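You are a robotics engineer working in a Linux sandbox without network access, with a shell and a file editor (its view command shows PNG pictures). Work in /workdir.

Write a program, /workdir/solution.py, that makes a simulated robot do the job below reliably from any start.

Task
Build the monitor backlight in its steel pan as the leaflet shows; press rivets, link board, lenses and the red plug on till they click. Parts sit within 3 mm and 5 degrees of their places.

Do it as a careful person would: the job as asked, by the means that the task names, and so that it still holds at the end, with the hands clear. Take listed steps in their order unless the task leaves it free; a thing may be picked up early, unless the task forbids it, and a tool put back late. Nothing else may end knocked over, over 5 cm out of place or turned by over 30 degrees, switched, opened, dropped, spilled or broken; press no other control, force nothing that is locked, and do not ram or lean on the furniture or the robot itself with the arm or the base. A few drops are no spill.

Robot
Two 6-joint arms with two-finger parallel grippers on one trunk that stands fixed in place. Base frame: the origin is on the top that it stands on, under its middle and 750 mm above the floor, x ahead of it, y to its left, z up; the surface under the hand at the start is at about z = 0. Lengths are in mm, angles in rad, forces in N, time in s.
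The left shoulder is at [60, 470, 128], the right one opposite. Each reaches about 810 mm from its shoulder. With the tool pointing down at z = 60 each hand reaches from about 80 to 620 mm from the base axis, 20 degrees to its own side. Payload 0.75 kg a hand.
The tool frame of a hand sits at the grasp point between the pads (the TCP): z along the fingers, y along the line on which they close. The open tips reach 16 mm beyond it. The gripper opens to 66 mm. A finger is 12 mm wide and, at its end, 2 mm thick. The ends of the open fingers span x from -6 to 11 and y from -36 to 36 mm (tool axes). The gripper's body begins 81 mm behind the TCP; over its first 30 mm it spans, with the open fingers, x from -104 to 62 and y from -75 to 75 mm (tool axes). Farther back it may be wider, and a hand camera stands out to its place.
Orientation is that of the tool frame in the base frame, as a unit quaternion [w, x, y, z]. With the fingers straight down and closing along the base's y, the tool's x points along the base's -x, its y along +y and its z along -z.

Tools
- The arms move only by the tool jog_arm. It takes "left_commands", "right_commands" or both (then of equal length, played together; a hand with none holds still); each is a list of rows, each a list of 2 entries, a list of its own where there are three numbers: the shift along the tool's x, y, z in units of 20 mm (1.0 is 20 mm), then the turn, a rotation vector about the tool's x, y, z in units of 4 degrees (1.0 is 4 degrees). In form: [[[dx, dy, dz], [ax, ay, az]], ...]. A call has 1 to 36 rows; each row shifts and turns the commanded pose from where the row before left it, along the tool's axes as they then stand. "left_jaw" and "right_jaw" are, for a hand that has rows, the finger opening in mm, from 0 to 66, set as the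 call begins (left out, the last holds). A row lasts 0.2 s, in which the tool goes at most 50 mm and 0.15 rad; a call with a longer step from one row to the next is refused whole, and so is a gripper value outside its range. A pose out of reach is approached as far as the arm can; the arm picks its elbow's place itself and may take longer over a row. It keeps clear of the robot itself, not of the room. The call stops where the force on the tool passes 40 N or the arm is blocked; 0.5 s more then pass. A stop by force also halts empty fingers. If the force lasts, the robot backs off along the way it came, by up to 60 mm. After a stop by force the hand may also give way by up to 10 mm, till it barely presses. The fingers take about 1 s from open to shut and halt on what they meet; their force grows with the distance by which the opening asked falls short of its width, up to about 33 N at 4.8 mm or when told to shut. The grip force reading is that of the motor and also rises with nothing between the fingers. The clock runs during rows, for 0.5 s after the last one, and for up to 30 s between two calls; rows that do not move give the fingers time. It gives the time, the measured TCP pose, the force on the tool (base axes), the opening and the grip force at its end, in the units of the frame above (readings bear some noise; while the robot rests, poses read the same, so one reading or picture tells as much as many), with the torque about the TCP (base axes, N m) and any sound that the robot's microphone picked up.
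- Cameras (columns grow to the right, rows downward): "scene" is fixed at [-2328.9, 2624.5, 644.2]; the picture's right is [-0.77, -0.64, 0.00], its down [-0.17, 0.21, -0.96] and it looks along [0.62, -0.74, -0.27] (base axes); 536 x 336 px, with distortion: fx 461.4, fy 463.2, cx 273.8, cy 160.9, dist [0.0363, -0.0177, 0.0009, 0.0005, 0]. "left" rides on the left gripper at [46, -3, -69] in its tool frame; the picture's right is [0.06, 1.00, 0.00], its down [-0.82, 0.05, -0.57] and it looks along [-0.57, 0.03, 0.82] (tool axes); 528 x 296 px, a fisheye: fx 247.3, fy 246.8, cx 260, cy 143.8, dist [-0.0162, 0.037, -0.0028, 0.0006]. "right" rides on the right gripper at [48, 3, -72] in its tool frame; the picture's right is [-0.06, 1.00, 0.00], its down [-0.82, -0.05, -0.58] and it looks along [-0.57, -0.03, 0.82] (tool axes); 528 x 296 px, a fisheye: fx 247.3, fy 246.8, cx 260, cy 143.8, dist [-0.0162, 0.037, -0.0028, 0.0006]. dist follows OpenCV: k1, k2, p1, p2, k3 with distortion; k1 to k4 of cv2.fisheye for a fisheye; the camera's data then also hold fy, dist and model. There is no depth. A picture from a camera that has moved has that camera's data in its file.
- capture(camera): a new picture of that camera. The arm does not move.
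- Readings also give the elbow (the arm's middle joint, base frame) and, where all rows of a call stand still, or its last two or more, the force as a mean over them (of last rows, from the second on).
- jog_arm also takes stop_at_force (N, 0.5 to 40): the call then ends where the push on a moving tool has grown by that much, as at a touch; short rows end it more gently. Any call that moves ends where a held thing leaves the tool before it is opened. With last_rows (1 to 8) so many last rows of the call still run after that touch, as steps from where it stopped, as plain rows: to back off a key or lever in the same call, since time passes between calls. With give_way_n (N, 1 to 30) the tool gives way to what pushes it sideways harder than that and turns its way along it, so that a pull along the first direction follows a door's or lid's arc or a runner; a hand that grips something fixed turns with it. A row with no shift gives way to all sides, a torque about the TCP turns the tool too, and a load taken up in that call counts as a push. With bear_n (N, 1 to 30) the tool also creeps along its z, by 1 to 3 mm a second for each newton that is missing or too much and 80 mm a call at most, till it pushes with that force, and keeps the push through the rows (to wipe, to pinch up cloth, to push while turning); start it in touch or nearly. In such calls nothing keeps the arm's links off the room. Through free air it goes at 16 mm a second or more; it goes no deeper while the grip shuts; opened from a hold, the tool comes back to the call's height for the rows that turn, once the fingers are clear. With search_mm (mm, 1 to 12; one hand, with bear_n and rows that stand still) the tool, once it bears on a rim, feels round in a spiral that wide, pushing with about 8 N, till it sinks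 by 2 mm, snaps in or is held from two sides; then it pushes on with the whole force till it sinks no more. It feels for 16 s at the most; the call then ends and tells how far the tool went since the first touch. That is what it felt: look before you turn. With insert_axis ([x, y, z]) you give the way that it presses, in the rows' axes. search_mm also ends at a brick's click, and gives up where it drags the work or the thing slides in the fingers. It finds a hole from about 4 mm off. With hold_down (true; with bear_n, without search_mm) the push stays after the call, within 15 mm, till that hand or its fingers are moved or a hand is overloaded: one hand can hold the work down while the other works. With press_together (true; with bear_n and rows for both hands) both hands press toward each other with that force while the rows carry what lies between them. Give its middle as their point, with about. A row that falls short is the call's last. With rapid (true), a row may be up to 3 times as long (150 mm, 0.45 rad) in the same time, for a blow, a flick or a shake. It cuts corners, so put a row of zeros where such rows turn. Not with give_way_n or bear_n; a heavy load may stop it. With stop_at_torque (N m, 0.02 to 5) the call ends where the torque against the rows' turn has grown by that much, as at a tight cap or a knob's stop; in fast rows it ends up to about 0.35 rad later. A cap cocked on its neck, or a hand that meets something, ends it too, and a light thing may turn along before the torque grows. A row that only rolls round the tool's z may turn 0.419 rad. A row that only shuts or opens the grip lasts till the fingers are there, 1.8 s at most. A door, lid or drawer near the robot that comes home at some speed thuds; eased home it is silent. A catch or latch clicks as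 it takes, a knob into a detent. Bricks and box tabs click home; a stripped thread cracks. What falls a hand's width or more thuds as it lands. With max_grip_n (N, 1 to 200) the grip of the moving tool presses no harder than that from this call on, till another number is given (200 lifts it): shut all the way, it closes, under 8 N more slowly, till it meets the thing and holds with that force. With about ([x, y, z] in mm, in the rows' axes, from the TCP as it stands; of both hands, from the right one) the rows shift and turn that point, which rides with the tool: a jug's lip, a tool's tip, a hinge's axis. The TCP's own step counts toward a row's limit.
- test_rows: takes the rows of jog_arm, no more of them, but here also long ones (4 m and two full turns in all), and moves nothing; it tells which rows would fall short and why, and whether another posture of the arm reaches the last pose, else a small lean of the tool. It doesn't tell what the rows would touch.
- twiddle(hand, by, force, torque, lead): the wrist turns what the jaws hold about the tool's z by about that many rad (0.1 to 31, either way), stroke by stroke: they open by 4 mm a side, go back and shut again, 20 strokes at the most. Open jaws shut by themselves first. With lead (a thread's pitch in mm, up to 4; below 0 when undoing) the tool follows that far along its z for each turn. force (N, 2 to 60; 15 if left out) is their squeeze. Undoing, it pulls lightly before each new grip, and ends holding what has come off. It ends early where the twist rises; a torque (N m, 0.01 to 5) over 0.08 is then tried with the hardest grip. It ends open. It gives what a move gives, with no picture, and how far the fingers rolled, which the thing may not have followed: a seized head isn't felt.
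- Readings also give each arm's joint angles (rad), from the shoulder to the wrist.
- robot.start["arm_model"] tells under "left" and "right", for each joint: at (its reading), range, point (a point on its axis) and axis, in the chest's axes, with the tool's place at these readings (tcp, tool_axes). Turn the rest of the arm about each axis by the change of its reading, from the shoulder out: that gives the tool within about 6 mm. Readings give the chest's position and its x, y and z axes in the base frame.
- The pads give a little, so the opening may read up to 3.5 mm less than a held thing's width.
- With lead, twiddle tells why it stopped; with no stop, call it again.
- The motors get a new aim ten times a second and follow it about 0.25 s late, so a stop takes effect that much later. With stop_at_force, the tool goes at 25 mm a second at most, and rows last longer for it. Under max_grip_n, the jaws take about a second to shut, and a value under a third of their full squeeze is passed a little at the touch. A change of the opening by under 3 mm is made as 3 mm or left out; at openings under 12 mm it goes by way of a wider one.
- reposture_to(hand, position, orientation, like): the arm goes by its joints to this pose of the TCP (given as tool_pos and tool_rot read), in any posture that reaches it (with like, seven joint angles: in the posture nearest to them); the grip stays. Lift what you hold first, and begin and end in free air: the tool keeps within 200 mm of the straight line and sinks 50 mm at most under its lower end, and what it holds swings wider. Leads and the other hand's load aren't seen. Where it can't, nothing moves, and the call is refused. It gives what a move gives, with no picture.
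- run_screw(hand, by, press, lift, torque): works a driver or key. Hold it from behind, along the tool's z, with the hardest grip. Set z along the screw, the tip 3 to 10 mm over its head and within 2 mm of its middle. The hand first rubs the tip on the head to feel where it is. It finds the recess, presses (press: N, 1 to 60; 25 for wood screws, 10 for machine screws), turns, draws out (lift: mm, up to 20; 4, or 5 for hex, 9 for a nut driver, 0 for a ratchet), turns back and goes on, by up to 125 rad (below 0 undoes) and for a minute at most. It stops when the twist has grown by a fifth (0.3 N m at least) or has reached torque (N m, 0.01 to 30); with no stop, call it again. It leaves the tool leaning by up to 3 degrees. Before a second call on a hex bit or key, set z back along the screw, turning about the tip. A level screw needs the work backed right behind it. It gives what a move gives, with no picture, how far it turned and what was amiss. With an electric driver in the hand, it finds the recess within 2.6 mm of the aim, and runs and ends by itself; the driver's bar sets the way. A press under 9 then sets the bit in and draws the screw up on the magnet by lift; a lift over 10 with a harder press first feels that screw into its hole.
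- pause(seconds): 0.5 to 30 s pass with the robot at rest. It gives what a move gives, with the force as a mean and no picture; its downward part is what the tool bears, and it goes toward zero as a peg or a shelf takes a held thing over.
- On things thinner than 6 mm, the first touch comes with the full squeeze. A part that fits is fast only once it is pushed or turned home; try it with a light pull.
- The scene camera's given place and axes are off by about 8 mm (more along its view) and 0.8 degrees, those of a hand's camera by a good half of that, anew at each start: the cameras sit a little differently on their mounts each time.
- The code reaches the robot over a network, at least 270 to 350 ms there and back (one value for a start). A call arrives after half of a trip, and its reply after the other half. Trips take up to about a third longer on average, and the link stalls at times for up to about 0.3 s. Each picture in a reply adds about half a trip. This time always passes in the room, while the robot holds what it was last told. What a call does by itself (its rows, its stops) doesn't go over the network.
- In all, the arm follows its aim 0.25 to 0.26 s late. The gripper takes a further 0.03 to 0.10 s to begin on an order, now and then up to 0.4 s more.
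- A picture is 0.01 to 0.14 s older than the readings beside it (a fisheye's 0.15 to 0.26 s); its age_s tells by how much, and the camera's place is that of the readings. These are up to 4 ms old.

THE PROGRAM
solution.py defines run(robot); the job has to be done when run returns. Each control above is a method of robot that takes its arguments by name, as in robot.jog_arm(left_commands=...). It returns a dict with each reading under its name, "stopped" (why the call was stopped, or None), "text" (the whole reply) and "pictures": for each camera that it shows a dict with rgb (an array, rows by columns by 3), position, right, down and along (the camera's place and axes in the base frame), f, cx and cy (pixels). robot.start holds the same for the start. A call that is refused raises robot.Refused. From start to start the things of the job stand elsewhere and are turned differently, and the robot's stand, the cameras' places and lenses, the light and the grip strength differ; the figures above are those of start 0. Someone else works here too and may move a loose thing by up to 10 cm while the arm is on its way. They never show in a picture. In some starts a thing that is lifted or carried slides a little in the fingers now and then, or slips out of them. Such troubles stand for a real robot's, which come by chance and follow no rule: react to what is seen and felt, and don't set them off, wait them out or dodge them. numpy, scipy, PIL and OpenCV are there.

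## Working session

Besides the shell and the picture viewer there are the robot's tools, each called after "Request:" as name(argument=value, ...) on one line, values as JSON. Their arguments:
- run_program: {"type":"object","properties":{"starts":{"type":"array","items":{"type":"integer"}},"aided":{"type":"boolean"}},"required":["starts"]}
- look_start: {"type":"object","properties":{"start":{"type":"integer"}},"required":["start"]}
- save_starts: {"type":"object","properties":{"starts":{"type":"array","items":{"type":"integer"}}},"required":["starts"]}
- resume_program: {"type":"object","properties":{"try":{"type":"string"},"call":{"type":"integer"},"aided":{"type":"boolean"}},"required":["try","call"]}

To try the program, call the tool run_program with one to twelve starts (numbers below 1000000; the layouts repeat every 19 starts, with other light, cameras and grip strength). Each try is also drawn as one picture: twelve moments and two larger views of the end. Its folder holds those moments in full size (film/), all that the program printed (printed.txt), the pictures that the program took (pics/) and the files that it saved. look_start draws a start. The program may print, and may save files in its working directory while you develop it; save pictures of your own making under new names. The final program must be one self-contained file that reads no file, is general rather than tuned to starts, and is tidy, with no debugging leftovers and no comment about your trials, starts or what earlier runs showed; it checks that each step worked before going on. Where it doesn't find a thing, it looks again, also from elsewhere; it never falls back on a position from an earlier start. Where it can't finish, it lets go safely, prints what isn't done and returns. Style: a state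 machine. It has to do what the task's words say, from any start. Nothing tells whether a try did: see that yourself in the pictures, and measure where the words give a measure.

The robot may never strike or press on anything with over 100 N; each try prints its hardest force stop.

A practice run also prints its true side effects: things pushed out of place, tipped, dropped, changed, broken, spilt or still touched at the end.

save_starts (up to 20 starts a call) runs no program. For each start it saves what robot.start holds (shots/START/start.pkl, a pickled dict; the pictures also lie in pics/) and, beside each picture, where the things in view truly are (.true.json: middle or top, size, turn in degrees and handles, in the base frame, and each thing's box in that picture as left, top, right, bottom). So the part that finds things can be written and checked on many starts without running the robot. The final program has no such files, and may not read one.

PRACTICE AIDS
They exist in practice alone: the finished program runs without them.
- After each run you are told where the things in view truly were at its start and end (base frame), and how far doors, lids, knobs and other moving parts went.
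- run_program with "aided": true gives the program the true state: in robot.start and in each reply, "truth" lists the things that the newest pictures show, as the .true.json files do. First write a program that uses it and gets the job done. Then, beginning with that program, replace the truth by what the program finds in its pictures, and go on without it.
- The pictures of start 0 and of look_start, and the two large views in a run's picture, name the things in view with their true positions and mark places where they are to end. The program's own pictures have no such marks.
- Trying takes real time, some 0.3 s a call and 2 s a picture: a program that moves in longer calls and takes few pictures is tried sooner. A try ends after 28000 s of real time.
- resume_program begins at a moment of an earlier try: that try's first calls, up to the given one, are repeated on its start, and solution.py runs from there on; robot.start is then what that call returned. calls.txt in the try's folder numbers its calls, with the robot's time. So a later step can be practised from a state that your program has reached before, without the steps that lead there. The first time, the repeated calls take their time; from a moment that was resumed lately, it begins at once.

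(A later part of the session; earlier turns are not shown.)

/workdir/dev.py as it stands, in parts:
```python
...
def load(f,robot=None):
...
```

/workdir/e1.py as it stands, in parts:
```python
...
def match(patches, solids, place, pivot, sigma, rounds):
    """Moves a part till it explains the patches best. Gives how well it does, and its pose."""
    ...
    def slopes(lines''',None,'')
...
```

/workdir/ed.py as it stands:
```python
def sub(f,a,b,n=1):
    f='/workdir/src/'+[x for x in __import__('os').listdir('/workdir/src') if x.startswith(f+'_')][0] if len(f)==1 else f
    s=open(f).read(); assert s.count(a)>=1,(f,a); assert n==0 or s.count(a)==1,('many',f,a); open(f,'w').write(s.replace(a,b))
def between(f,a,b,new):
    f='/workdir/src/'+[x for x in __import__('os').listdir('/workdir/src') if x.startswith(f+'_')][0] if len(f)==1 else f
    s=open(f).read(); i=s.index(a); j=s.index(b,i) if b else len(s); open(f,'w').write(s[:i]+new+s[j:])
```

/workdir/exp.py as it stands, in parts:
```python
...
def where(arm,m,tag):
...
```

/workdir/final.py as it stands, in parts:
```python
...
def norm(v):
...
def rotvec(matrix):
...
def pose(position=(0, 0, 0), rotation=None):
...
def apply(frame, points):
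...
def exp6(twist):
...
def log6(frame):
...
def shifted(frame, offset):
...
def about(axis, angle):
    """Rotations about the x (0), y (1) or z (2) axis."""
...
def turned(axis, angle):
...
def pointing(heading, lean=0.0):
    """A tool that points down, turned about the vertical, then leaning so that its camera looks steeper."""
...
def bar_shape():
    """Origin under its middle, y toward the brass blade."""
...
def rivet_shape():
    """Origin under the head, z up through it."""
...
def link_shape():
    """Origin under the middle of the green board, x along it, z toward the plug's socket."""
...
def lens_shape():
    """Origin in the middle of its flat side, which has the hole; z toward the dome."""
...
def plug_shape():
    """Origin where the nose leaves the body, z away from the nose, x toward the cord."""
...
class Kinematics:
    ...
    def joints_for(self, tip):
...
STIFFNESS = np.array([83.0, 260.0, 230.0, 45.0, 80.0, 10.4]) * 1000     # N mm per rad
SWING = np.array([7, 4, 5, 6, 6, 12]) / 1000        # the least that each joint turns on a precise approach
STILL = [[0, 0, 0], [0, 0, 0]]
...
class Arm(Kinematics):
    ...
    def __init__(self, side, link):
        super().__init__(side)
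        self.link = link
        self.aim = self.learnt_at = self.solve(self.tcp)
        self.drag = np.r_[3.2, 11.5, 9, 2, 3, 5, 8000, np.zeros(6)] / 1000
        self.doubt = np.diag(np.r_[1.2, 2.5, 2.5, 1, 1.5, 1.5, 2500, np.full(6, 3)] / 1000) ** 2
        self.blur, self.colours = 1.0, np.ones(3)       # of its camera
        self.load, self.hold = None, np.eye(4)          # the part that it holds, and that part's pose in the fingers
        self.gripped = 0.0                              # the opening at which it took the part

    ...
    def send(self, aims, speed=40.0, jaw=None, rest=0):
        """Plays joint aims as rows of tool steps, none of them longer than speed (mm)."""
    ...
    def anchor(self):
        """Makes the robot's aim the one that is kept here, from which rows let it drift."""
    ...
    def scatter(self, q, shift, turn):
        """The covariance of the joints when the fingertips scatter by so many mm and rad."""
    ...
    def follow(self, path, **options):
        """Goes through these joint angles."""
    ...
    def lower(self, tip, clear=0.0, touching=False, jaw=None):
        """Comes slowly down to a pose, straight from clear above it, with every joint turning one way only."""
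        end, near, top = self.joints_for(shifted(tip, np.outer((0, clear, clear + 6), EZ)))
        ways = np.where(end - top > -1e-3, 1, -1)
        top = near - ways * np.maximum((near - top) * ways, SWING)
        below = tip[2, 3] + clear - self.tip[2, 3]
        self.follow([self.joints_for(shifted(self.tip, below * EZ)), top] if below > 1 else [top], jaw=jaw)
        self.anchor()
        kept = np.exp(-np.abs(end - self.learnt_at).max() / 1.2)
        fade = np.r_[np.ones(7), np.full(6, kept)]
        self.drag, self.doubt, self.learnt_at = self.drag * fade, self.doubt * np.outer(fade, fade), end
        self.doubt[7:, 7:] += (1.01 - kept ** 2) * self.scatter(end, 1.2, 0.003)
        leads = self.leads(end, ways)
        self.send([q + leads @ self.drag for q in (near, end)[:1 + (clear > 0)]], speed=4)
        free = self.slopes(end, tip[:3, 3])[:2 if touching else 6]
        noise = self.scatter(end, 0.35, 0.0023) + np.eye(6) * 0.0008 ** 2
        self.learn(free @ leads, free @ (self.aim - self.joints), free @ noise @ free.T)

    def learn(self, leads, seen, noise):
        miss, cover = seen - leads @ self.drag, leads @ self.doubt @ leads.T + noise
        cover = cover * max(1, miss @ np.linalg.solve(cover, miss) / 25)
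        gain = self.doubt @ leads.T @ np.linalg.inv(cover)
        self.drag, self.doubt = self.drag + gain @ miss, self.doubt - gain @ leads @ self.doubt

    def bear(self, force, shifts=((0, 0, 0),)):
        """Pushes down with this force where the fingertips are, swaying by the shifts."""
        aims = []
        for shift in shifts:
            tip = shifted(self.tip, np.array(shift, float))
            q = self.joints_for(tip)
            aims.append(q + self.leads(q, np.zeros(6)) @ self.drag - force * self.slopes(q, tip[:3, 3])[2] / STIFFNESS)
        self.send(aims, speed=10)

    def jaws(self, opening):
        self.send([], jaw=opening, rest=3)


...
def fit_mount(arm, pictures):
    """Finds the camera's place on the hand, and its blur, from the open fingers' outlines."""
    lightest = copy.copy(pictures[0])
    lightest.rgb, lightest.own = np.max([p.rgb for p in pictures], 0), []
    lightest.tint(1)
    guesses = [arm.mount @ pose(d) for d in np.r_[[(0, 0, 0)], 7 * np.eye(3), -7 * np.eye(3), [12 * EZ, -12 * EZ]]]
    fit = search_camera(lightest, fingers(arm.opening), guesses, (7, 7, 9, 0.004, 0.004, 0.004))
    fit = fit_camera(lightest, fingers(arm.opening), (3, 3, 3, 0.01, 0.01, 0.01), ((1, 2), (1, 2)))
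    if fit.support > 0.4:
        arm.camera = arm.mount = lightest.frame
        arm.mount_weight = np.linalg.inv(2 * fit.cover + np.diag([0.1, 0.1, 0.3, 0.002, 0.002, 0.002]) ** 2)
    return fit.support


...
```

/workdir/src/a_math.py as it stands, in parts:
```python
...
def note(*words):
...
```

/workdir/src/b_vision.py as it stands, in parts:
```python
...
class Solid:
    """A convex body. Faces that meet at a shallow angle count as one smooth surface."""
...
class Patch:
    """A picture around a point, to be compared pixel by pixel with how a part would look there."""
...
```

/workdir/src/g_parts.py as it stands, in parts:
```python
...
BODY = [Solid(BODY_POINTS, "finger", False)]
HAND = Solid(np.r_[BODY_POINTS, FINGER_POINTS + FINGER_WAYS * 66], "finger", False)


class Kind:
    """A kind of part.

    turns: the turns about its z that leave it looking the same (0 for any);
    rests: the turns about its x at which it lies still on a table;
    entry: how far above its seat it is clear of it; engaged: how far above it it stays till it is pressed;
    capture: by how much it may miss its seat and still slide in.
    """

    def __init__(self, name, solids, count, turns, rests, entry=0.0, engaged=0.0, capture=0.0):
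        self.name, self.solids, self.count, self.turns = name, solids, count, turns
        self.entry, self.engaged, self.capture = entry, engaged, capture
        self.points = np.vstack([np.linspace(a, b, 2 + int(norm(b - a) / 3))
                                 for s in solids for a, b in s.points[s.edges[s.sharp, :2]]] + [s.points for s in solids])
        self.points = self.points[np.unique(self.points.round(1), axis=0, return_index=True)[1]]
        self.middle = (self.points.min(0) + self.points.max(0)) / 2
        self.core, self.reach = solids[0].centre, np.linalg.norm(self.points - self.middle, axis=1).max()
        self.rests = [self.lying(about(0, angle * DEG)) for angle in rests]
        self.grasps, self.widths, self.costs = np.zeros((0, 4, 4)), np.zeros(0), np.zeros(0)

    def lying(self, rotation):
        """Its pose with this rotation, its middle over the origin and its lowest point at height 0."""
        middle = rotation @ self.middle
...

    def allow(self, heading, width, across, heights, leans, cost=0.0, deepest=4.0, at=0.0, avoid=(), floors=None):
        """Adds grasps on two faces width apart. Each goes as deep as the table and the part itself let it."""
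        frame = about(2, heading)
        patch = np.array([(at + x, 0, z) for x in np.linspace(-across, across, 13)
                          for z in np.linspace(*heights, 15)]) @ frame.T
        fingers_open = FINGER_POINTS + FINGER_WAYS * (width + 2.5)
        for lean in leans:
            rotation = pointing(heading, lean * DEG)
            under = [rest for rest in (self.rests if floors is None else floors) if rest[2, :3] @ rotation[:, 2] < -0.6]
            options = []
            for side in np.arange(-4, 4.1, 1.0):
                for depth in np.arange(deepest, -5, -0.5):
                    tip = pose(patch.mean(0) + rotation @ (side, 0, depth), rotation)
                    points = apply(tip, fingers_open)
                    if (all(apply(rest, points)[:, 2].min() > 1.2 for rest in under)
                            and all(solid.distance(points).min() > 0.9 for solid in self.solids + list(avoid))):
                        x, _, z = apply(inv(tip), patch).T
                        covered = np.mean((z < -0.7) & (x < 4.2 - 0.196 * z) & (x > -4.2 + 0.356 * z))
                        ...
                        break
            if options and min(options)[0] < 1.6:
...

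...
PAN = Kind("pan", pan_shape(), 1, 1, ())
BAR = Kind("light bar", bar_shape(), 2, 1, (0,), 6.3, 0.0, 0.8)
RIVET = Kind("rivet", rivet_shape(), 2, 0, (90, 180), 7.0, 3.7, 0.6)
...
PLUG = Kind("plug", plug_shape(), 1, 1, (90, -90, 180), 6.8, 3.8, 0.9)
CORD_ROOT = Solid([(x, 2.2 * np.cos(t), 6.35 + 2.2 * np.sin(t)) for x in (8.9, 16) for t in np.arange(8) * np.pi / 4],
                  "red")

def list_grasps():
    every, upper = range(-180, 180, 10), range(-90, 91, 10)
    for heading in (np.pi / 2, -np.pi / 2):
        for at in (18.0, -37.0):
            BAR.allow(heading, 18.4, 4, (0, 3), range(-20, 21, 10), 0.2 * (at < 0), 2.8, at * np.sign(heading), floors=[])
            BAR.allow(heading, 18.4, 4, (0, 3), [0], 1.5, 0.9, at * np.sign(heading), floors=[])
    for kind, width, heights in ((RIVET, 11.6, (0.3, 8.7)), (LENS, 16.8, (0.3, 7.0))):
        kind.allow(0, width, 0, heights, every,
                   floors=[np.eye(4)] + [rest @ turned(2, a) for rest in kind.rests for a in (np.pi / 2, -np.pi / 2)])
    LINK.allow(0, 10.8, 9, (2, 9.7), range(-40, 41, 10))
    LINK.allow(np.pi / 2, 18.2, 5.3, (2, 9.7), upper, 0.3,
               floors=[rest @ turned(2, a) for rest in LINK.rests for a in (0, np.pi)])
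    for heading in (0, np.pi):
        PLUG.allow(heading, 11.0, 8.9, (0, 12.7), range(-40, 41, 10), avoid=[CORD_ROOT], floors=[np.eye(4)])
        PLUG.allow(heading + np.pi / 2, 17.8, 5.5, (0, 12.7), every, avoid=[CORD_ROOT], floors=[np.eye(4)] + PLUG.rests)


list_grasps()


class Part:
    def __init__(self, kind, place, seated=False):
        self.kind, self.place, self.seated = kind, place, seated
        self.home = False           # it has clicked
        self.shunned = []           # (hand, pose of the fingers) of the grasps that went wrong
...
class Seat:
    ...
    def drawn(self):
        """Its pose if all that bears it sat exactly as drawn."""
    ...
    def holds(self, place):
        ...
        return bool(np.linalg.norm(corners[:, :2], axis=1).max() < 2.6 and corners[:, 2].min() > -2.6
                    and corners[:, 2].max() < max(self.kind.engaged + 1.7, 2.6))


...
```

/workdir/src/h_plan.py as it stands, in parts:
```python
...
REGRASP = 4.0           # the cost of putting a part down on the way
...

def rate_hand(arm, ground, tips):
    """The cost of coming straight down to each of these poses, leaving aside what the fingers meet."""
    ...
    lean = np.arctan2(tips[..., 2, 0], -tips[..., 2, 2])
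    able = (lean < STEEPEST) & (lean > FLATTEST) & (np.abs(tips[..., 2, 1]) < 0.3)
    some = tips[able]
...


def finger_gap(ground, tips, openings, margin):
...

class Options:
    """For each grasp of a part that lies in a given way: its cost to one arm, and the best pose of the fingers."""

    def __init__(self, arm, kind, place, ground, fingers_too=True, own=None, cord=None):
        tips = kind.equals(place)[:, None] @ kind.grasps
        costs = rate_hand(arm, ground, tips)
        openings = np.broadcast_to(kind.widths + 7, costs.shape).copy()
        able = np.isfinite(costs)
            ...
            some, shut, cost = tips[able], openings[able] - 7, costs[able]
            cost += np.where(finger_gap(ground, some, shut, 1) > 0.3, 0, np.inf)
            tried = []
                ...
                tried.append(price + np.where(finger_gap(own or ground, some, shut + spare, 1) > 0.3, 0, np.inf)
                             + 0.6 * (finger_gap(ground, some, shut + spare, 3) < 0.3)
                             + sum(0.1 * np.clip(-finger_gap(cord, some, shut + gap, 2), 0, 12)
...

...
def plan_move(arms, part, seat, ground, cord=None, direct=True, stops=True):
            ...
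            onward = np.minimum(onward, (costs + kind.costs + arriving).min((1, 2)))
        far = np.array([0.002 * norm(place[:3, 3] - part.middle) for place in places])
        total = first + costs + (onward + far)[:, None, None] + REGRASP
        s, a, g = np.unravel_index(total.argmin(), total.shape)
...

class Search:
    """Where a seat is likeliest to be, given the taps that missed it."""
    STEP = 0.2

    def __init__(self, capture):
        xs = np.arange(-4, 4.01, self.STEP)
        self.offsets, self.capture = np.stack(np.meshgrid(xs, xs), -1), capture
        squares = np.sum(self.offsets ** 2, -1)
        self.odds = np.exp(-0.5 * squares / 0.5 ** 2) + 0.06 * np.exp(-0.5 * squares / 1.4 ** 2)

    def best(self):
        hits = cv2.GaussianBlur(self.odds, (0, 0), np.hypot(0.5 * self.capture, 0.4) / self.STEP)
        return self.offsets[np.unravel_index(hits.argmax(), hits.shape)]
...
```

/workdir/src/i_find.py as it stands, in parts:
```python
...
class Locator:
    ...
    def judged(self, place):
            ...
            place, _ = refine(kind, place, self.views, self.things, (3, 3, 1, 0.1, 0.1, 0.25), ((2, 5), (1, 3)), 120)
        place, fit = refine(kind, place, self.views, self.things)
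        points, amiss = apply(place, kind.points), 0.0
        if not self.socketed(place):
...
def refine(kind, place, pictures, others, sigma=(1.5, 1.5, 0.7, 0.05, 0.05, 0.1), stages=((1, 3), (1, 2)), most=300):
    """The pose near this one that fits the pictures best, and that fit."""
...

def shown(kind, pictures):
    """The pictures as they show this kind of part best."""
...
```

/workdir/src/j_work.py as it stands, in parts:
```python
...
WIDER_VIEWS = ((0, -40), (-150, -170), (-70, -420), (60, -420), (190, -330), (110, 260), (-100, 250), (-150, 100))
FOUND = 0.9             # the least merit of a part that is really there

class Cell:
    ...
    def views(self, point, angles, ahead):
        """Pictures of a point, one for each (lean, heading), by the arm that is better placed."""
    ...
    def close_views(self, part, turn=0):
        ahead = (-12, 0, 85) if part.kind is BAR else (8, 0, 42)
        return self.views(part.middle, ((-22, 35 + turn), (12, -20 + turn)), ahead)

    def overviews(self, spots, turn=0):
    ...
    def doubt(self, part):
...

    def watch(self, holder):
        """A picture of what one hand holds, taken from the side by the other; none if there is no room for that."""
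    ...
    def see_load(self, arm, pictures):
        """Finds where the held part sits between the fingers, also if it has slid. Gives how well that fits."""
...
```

```bash
cd /workdir; python3 - <<'E'
import re,glob,numpy as np
np.set_printoptions(suppress=True,precision=2,linewidth=200)
for f in sorted(glob.glob('runs/029_start*/log.txt')):
    cur=None; out=[]
    for l in open(f):
        if re.match(r'[A-Z]{3}',l): cur=l.split()
        elif cur and cur[:2]==['ALIGN','lens'] and 'bearer' in l:
            v=np.array(re.findall(r'\[([^\]]*)\]',l)[1].split(),float); out.append(f'{v[0]:.1f},{v[1]:.1f}')
    if out: print(f[14:16],*out[:12])
E
python3 t36.py 029 lens 150 | awk '{print}' | head -48; python3 t36.py 029 plug 200;  python3 t36.py 029 link 200
```

```text
57 0.1,0.1 0.4,0.3 -0.2,0.2 0.4,-0.2 0.1,-0.5 0.2,0.2 -0.0,-0.1 0.2,0.0 0.4,0.1
62 0.1,0.4 -0.2,0.3 0.7,-0.4 -0.2,-0.1 0.5,-0.2 0.6,-0.4 0.7,-0.3 0.6,0.5
65 0.4,-0.3 0.7,-0.8 -0.5,-0.3 0.1,-0.5 0.2,0.2 0.2,-0.5 0.4,-0.6 -0.1,-0.6 0.5,-0.7 0.5,-0.6 -0.1,-0.5
66 -0.1,-0.2 -0.0,0.7 -0.2,0.8 0.4,-0.3 -0.1,-0.5 0.3,0.4 0.3,-0.3
68 0.3,0.3 0.7,-0.4 0.4,0.2 -0.2,0.2 0.4,0.2 -0.1,-0.3 0.2,-0.6 -0.2,0.4
75 0.2,0.1 0.0,0.1 0.3,0.1 -0.1,0.1 -0.2,0.0 0.1,0.0 -0.0,0.0 0.5,0.2
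57 463 l-42,-50 off0.1 | 0.3,-0.6,0.8 >-0.9!
57 490 r-14,-10 off0.4 | -0.2,0.9,0.2 >-0.9!
57 515 r1,10 off-0.2 | 0.1,-0.0,0.4 >-0.1 >-0.4 >-0.2 >-0.5
57 607 r-3,0 off0.4 | 0.5,0.5,1.1 >-0.4!
57 640 r22,40 off0.1 | 0.5,0.5,8.8 >8.7 | -0.6,-1.2,8.5 >8.4 | 1.0,-1.0,8.7 >8.6 | 0.3,0.1,8.8 >8.6 | -1.0,-0.2,8.7 >8.6
57 666 r22,40 w- off0.2 | 1.2,-0.1,9.2 >9.1 | -0.1,-0.4,9.0 >8.9 | -0.0,-0.5,9.0 >8.9 | 0.2,0.8,8.8 >8.7 | -0.8,-0.4,9.0 >8.9
57 691 r22,40 w- off-0.0
57 720 r-17,-30 off0.2 | -0.1,0.5,0.5 >-2.0 >-3.7!
57 746 r23,-20 off0.4 | 0.4,0.2,0.8 >-0.2 >-0.4 >-0.2 >-0.6!
62 271 r-10,-10 off0.1 | 0.0,0.8,1.7 >-0.6!
62 296 r-6,0 off-0.2 | 2.1,-1.6,1.6 >1.5 >0.5 >0.2 >-1.2
62 327 l5,0 off0.7 | 0.2,-0.6,2.0 >0.7 >-0.2!
62 355 r-6,0 off-0.2 | 2.0,-2.5,1.2 >0.5 >-0.7 >-0.8 >-2.5
62 386 l-2,-10 off0.5 | 0.9,0.2,0.8 >-0.3 >-1.4!
62 414 r-6,0 off0.6 | -0.3,1.6,0.9 >-1.1!
62 443 r32,-10 off0.7 | 1.1,1.3,2.5 >2.0 >0.9 >0.9 >-0.1
62 510 r-2,0 off0.6 | -0.1,0.2,0.8 >-0.1 >-0.8!
65 209 l-9,-10 off0.4 | 0.3,-0.8,2.7 >2.7 | 0.3,-0.6,1.8 >1.7 >-0.6 >-0.5 >-0.6
65 279 r-20,-20 off0.7 | -0.1,0.3,1.3 >0.7 >-0.4!
65 305 r-14,-10 off-0.5 | 0.4,0.2,1.2 >0.3 >-0.5!
65 331 r-8,0 off0.1 | 2.9,-1.9,2.2 >1.8 >1.2 >1.1 >0.0
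65 362 l38,-50 off0.2 | 3.1,-2.1,6.5 >6.4 | -1.5,1.4,3.0 >3.0 | -1.0,-0.7,3.3 >3.2 | -0.0,0.5,3.6 >3.2 | 0.9,-0.1,4.5 >3.0
65 387 l38,-50 w- off0.2 | 1.6,0.4,4.8 >2.5 | -1.1,0.7,2.7 >2.6 | -1.1,-0.3,3.2 >2.5 | 0.7,-1.2,4.4 >2.5 | 1.1,0.5,3.8 >2.4
65 412 l38,-50 w- off0.4 | -0.5,-0.6,3.0 >2.5 | -0.3,0.8,2.4 >2.3 | 1.1,-0.1,3.9 >2.2 | -1.4,-0.7,2.4 >2.5 | 1.1,1.2,3.3 >2.2
65 437 l38,-50
65 460 l-3,10 off-0.1 | -0.7,-0.2,-0.1 >-0.6 >-0.6 >-0.6 >-0.7
65 511 r30,20 off0.5
65 539 r-24,10 off0.5 | 0.8,0.4,3.0 >2.8 | 0.9,-2.3,1.0 >0.9 >-0.2 >-0.2 >-0.5
65 583 r-4,-40 off-0.1 | 0.8,-0.5,3.5 >2.6 | -0.8,0.5,1.1 >-0.3!
66 269 r-41,-30 off-0.1 | 1.4,0.7,1.6 >-0.2!
66 294 r22,30 off-0.0 | 0.6,0.7,1.4 >-0.5 >-1.1!
66 321 r-26,-20 off-0.2 | 0.1,1.8,2.7 >2.4 | 0.0,-0.4,1.2 >0.5 >-1.0!
66 351 r-20,-10 off0.4 | -0.4,1.3,0.5 >-0.9!
66 399 r-30,-30 off-0.1 | -0.1,0.5,1.2 >0.4 >-0.8!
66 428 r-10,0 off0.3 | 3.5,-1.5,1.6 >0.7 >-0.7 >-0.6 >-1.0
66 503 r39,-50 off0.3 | 0.7,-0.8,1.6 >0.2!
68 419 r12,20 off0.3 | -0.6,0.8,-0.7 >-1.5 >-1.6 >-1.5 >-1.9
68 463 r-17,-10 off0.7 | 3.8,0.4,1.4 >1.2 >0.9 >0.9 >-0.9
68 511 l14,0 off0.4 | 0.2,-0.1,1.2 >0.1 >-1.1!
68 539 r-17,-10 off-0.2 | 0.7,0.4,0.5 >-1.2!
68 564 r-11,0 off0.4 | 3.4,-2.5,2.1 >0.9 >0.1 >0.0 >-2.3
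68 615 l-2,-20 off-0.1 | 0.6,-0.6,0.8 >0.5 >0.5 >0.6 >0.4
68 657 r-9,0 off0.2 | -0.1,-0.3,0.4 >-2.2 >-4.4 >-4.3 >-4.5
68 697 r-5,-10 off-0.2 | 1.5,0.3,5.5 >5.4 | -0.9,1.3,5.3 >5.1 | -1.5,-0.8,3.6 >1.9!
75 335 l-7,0 off0.2 | 0.3,-0.3,0.6 >-0.9 >-1.9!
75 363 r-22,-20 off0.0 | -0.7,0.6,1.0 >-0.1!
75 388 r14,20 off0.3 | -0.2,-0.6,-0.1 >-1.2!
75 415 l-2,0 off-0.1 | 0.5,-0.3,1.1 >0.3 >-0.7!
57 842 r-47,40 W off-0.0
62 541 r39,-50 W off0.1 | 0.5,0.6,8.1 >5.1 >0.8!
65 614 l-49,40 w- off0.0 | 0.3,-0.7,6.5 >1.1!
66 545 l-50,40 w- off0.0 | -1.4,-0.7,6.5 >6.2 | 0.2,-0.2,6.5 >5.7 | 0.5,1.9,7.4 >7.2 | -0.4,-0.2,5.8 >3.6 >0.2!
68 800 r40,-50 W off-0.1 | 1.0,0.3,6.8 >3.7 >1.9 >1.5 >-1.5
75 573 l-34,40 w- off0.0
75 674 l40,-30 W off-0.0 | 0.8,-1.5,7.3 >7.1 | -0.1,0.3,8.2 >8.3 | 0.9,-1.1,7.2 >7.2 | -0.9,0.1,7.8 >7.9 | 0.8,-0.4,6.9 >6.7
75 703 l40,-30 w- off0.0 | 0.0,0.6,6.0 >6.1 | 0.0,-1.4,5.3 >2.9 >-0.7!
57 416 r30,30 | -0.5,0.3,3.3 >-0.7!
62 245 r-21,-20 | -0.5,0.5,0.6 >0.2 >-0.8!
65 182 r29,30 | -0.7,1.4,4.2 >-0.7!
66 223 r38,40 | 0.2,0.1,0.7 >-0.1 >-1.1!
68 394 r38,-20 | -0.9,0.1,1.0 >-0.1!
75 304 r40,40 | -0.1,0.3,3.4 >0.6 >-0.4!
```

```bash
cd /workdir; python3 - <<'E'
from ed import *
# ---- arm
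sub('e','SWING = np.array([7, 4, 5, 6, 6, 12]) / 1000 ','SWING = np.array([8, 11, 10, 8, 9, 13]) / 1000')
sub('e','''np.r_[3.2, 11.5, 9, 2, 3, 5, 8000, np.zeros(6)]''','''np.r_[4.2, 11.6, 8.2, 2.2, 2.2, 4.6, 9500, np.zeros(6)]''')
sub('e','''np.r_[1.2, 2.5, 2.5, 1, 1.5, 1.5, 2500, np.full(6, 3)]''','''np.r_[0.9, 1.3, 1.2, 0.7, 0.8, 1.2, 2000, np.full(6, 3)]''')
between('e','        self.anchor()\n        kept','    def learn(','''        self.anchor()
        early = (self.joints - near) * ways > -0.25 * SWING
        if early.any():
            self.follow([np.where(early, near - ways * np.maximum(1.3 * SWING, (near - top) * ways), self.joints)])
        kept = np.exp(-np.abs(end - self.learnt_at).max() / 1.2)
        fade = np.r_[np.ones(7), np.full(6, kept)]
        self.drag, self.doubt, self.learnt_at = self.drag * fade, self.doubt * np.outer(fade, fade), end
        self.doubt[7:, 7:] += (1.01 - kept ** 2) * self.scatter(end, 1.2, 0.003)
        leads, start = self.leads(end, ways), self.joints
        self.send([q + leads @ self.drag for q in (near, end)[:1 + (clear > 0)]], speed=4)
        telling = np.eye(6)[((self.joints - start) * ways > 0.0015) | ((end - self.joints) * ways > 0)]
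        pushed = touching * 4.0 * self.slopes(end, tip[:3, 3])[2] / STIFFNESS
        noise = (self.scatter(end, 0.35, 0.0023) + np.eye(6) * 0.0008 ** 2) * (1 + touching) + np.outer(pushed, pushed)
        note("lower", early * 1, int(telling.sum()), (self.tip - tip)[:3, 3], self.drag[:6] * 1000) if LOUD else 0
        self.learn(telling @ leads, telling @ (self.aim - self.joints), telling @ noise @ telling.T)

''')
sub('e','STILL = ','LOUD = True\nSTILL = ')
between('e','    def bear(','    def jaws(','''    def slide(self, shift):
        """Moves the fingertips by a small shift, making up for what the joints' friction swallows."""
        goal = wish = shifted(self.tip, shift)
        for _ in range(4):
            self.follow([self.joints_for(wish)], speed=3)
            miss = (goal - self.tip)[:3, 3]
            note("slide", miss)
            if norm(miss[:2]) < 0.35:
                break
            wish = shifted(wish, 0.6 * miss)

    def bear(self, force):
        """Pushes down with this force where the fingertips are."""
        q = self.joints
        self.send([q + self.leads(q, np.zeros(6)) @ self.drag - force * self.slopes(q, self.tip[:3, 3])[2] / STIFFNESS],
                  speed=10)

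''')
sub('f','np.diag([0.1, 0.1, 0.3, 0.002, 0.002, 0.002])','np.diag([0.4, 0.4, 1.5, 0.003, 0.003, 0.003])')
# ---- parts
sub('g','''HAND = Solid(np.r_[BODY_POINTS, FINGER_POINTS + FINGER_WAYS * 66], "finger", False)
''','')
sub('g','''    entry: how far above its seat it is clear of it; engaged: how far above it it stays till it is pressed;
    capture: by how much it may miss its seat and still slide in.
    """

    def __init__(self, name, solids, count, turns, rests, entry=0.0, engaged=0.0, capture=0.0):
        self.name, self.solids, self.count, self.turns = name, solids, count, turns
        self.entry, self.engaged, self.capture = entry, engaged, capture
''','''    capture: by how much it may miss its seat and still slide in.
    Heights above its seat: at entry it is just clear of it; below caught it has found the way in;
    at engaged it stays till it is pushed; below firm it can be let go and pressed from above.
    """

    def __init__(self, name, solids, count, turns, rests, capture=0.0, heights=(0, 0, 0, 0)):
        self.name, self.solids, self.count, self.turns, self.capture = name, solids, count, turns, capture
        self.entry, self.caught, self.engaged, self.firm = heights
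''')
between('g','BAR = Kind(','CORD_ROOT','''BAR = Kind("light bar", bar_shape(), 2, 1, (0,), 0.8, (6.3, 3.1, 0.0, 2.0))
RIVET = Kind("rivet", rivet_shape(), 2, 0, (90, 180), 0.7, (7.0, 5.0, 3.7, 2.0))
LINK = Kind("link board", link_shape(), 1, 2, (0, 63.4, 105), 1.0, (5.6, 3.4, 1.1, 2.4))
LENS = Kind("lens", lens_shape(), 6, 0, (0, 90, 180), 1.6, (3.1, 2.8, 1.2, 2.4))
PLUG = Kind("plug", plug_shape(), 1, 1, (90, -90, 180), 0.9, (6.8, 5.3, 3.8, 3.8))
''')
sub('g','''    def allow(self, heading, width, across, heights, leans, cost=0.0, deepest=4.0, at=0.0, avoid=(), floors=None):
        """Adds grasps on two faces width apart. Each goes as deep as the table and the part itself let it."""
        frame = about(2, heading)
        patch = np.array([(at + x, 0, z) for x in np.linspace(-across, across, 13)
                          for z in np.linspace(*heights, 15)]) @ frame.T
''','''    def allow(self, frame, width, face, leans, cost=0.0, deepest=4.0, avoid=(), floors=None):
        """Adds grasps that close along the frame's y, on two faces of this size that lie width apart.

        Each goes as deep as the table and the part itself let it.
        """
        patch = apply(frame, [(x * face[0], 0, z * face[1]) for x in np.linspace(-0.5, 0.5, 13)
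                              for z in np.linspace(-0.5, 0.5, 15)])
''')
sub('g','rotation = pointing(heading, lean * DEG)','rotation = frame[:3, :3] @ pointing(0, lean * DEG)')
between('g','def list_grasps():','list_grasps()\n\n\nclass Part','''def list_grasps():
    every, upper, steep = range(-180, 180, 10), range(-90, 91, 10), range(-40, 41, 10)
    sideways, endways = about(2, np.pi / 2), about(0, np.pi / 2)
    for turn in (sideways, sideways.T):
        for y, cost in ((18.0, 0.0), (-37.0, 0.2)):
            BAR.allow(pose((0, y, 1.5), turn), 18.4, (8, 3), range(-20, 21, 10), cost, 2.8, floors=[])
            BAR.allow(pose((0, y, 1.5), turn), 18.4, (8, 3), [0], 1.5, 0.9, floors=[])
    for kind, width, middle, height in ((RIVET, 11.6, 4.5, 8.4), (LENS, 16.8, 3.65, 6.7)):
        kind.allow(pose(middle * EZ), width, (0, height), every,
                   floors=[np.eye(4)] + [rest @ turned(2, a) for rest in kind.rests for a in (np.pi / 2, -np.pi / 2)])
        for turn in (sideways @ endways, sideways @ endways.T):
            kind.allow(pose(kind.middle, turn), np.ptp(kind.points[:, 2]), (3, 3), [0], 1.0, 3.0, floors=[])
    LINK.allow(pose(5.85 * EZ), 10.8, (18, 7.7), steep)
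    LINK.allow(pose(5.85 * EZ, sideways), 18.2, (10.6, 7.7), upper, 0.3,
               floors=[rest @ turned(2, a) for rest in LINK.rests for a in (0, np.pi)])
    for turn in (np.eye(3), about(2, np.pi)):
        floors = [np.eye(4)] + PLUG.rests
        PLUG.allow(pose(PLUG.core, turn), 11.0, (17.8, 12.7), steep, avoid=[CORD_ROOT], floors=floors[:1])
        PLUG.allow(pose(PLUG.core, turn @ sideways), 17.8, (11, 12.7), every, avoid=[CORD_ROOT], floors=floors)
    for turn in (endways, endways.T):
        PLUG.allow(pose(PLUG.middle, turn), 19.5, (12, 4), range(-180, 180, 20), 1.0, avoid=[CORD_ROOT])


''')
sub('g','''                    and corners[:, 2].max() < max(self.kind.engaged + 1.7, 2.6))''','''                    and corners[:, 2].max() < self.kind.firm + 0.7)''')
# ---- planning
sub('h','(np.abs(tips[..., 2, 1]) < 0.3)','(np.abs(tips[..., 2, 1]) < (0.6 if rolled else 0.3))')
sub('h','def rate_hand(arm, ground, tips):','def rate_hand(arm, ground, tips, rolled=False):')
sub('h','        costs = rate_hand(arm, ground, tips)\n','        costs = rate_hand(arm, ground, tips, rolled=kind is PLUG)\n')
between('h','            cost += np.where(finger_gap(ground, some, shut, 1)','                             + 0.6 * (finger_gap','''            cost += crowding(finger_gap(ground, some, shut, 1), own)
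            tried = []
            for spare, price in ((13, 0.0), (9, 0.15), (6, 0.4)):
                tried.append(price + crowding(finger_gap(own or ground, some, shut + spare, 1), own)
''')
sub('h','''class Options:''','''def crowding(gaps, picking):
    """The cost of fingers that have these gaps under them; to pick a part up they may, at need, be stopped short."""
    return np.where(gaps > 0.3, 0, np.where(gaps > (-6.5 if picking else 0), REGRASP - 0.6 * gaps, np.inf))


class Options:''')
sub('h','''        far = np.array([0.002 * norm(place[:3, 3] - part.middle) for place in places])''','''        far = np.array([0.002 * norm(place[:3, 3] - part.middle)
                        + 0.5 * (kind is PLUG) * norm(rotvec(inv(part.place) @ place)) for place in places])''')
between('h','class Search:','    def best(','''class Search:
    """Where a seat is likeliest to be, given the taps that missed it. The camera is least sure along its sight."""
    STEP = 0.2

    def __init__(self, capture, sight):
        xs = np.arange(-4.4, 4.41, self.STEP)
        self.offsets, self.capture, self.odds = np.stack(np.meshgrid(xs, xs), -1), capture, 0
        for share, across, along in ((1, 0.5, 0.5), (0.05, 1.0, 2.0)):
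            weight = np.linalg.inv(across ** 2 * np.eye(2) + along ** 2 * np.outer(sight[:2], sight[:2]))
            self.odds += share * np.exp(-0.5 * np.sum(self.offsets @ weight * self.offsets, -1))

''')
# ---- finding
sub('i','''        place, fit = refine(kind, place, self.views, self.things)
        points, amiss''','''        place, fit = refine(kind, place, self.views, self.things)
        points, amiss''')
sub('i','''def shown(kind''','''def confirm(kind, place, pictures, others, sigma):
    """The merit of a part that is expected about here, and its pose."""
    pictures = shown(kind, pictures)
    place, fit = refine(kind, place, pictures, others, sigma)
    gains = [Patch(p, apply(place, kind.core), kind.reach + 7, others, True).gain(kind.solids, place) for p in pictures]
    note("confirm", fit.support, fit.count, np.mean(gains), fit.twist[:3])
    return 0.6 * fit.support + np.mean(gains), place


def shown(kind''')
sub('j','FOUND = 0.9 ','FOUND = 0.45')
sub('j','''        ahead = (-12, 0, 85) if part.kind is BAR else (8, 0, 42)
        return self.views(part.middle, ((-22, 35 + turn), (12, -20 + turn)), ahead)
''','''        if part.kind is BAR:
            return self.views(part.middle, ((-22, 35 + turn), (12, -20 + turn)), (-12, 0, 85))
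        return self.views(part.middle, ((-30, 45 + turn), (20, turn), (-18, -40 + turn)), (-6, 0, 45))
''')
between('j','    def watch(',None,'''    def see_load(self, arm, picture):
        """Finds where the held part sits between the fingers, also if it has slid. Gives how well that fits."""
        kind, pivot, things = arm.load.kind, arm.tip @ pose((0, 0, -1.5)), self.things()
        turn, expected, tried = 0.02 if kind is BAR else 0.05, arm.tip @ arm.hold, []
        picture = shown(kind, [picture])[0]
        patch = Patch(picture, apply(expected, kind.core), kind.reach + 9, things, True)
        for x, z, pitch in ((0, 0, 0), (2.5, 1.3, 0), (-2.5, -1.3, 0), (0, 3, 0), (0, 0, 4), (0, 0, -4), (0, 1, 8), (0, 1, -8)):
            start = pivot @ exp6(np.array([x, 0, z, 0, pitch * turn, 0.0])) @ inv(pivot) @ expected
            fit = Fit([picture], [(kind.solids, start)], things, pivot, (0.6, 0.4, 0.45, 0.01, turn, 0.02),
                      ((2, 4), (1, 3), (1, 2)), 2.0)
            gain = patch.gain(kind.solids, fit.motion @ start)
            tried.append((0.6 * fit.support + gain * (0.9 if tried else 1) - 0.05 * bool(tried), fit.support, fit.motion @ start))
            note("load", (x, z, pitch), fit.support, gain, fit.twist[:3], fit.twist[3:] / DEG)
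        _, support, arm.load.place = max(tried, key=merit_of)
        note("held", int(np.argmax([t[0] for t in tried])), support, log6(inv(pivot) @ arm.load.place @ inv(expected) @ pivot) * np.repeat([1, 1 / DEG], 3))
        arm.hold = inv(arm.tip) @ arm.load.place
        return support

    def see_seat(self, picture, seat):
        """Finds where the pan has got to in its jig, and then the part that bears the seat. Gives how well that fits."""
        built, bearer = [part for part in self.parts if part.seated], seat.on.part
        others = self.things()[:1] + [part.thing for part in self.parts if not part.seated]
        fit = Fit([picture], [part.thing for part in built], others, pose(seat.place[:3, 3]),
                  (0.6, 0.6, 0.1, 0.0005, 0.0005, 0.004), ((1, 3), (1, 2)))
        for part in built:
            part.place = fit.motion @ part.place
        if bearer is not self.pan:
            others, tried = others + [part.thing for part in built if part is not bearer], []
            pin = bearer.place @ pose((0, PIN_Y, 0))
            for swing in (0, 2.5, -2.5, 5, -5) if seat.kind is RIVET else (0,):     # an unriveted bar swings on its pin
                start = pin @ turned(2, swing / (PIN_Y - BOSS_Y)) @ inv(pin) @ bearer.place
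                fit = Fit([picture], [(bearer.kind.solids, start)], others, pose(seat.place[:3, 3]),
                          (0.8, 0.3, 0.05, 0.0005, 0.0005, 0.006), ((1, 4), (1, 2)), 2.0)
                tried.append((fit.support - 0.03 * bool(swing), fit, fit.motion @ start))
            _, fit, bearer.place = max(tried, key=merit_of)
            note("bearer", fit.support, fit.count, fit.twist[:3], "off", seat.place[:3, 3] - seat.drawn[:3, 3])
        return fit.support
''')
E
cat src/h_plan.py | sed -n 88,118p
```

```text
    cost[near] += np.where(gap > 3, 0.06 * np.maximum(18 - gap, 0), np.inf)
    costs[able] = cost
    return costs


def finger_gap(ground, tips, openings, margin):
    return ground.gap(spread_out(tips, FINGER_POINTS + FINGER_WAYS * openings[..., None, None]), margin)


def crowding(gaps, picking):
    """The cost of fingers that have these gaps under them; to pick a part up they may, at need, be stopped short."""
    return np.where(gaps > 0.3, 0, np.where(gaps > (-6.5 if picking else 0), REGRASP - 0.6 * gaps, np.inf))


class Options:
    """For each grasp of a part that lies in a given way: its cost to one arm, and the best pose of the fingers."""

    def __init__(self, arm, kind, place, ground, fingers_too=True, own=None, cord=None):
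        tips = kind.equals(place)[:, None] @ kind.grasps
        costs = rate_hand(arm, ground, tips, rolled=kind is PLUG)
        openings = np.broadcast_to(kind.widths + 7, costs.shape).copy()
        able = np.isfinite(costs)
        if fingers_too and able.any():
            some, shut, cost = tips[able], openings[able] - 7, costs[able]
            cost += crowding(finger_gap(ground, some, shut, 1), own)
            tried = []
            for spare, price in ((13, 0.0), (9, 0.15), (6, 0.4)):
                tried.append(price + crowding(finger_gap(own or ground, some, shut + spare, 1), own)
                             + 0.6 * (finger_gap(ground, some, shut + spare, 3) < 0.3)
                             + sum(0.1 * np.clip(-finger_gap(cord, some, shut + gap, 2), 0, 12)
                                   for gap in (2, spare) if cord))
```

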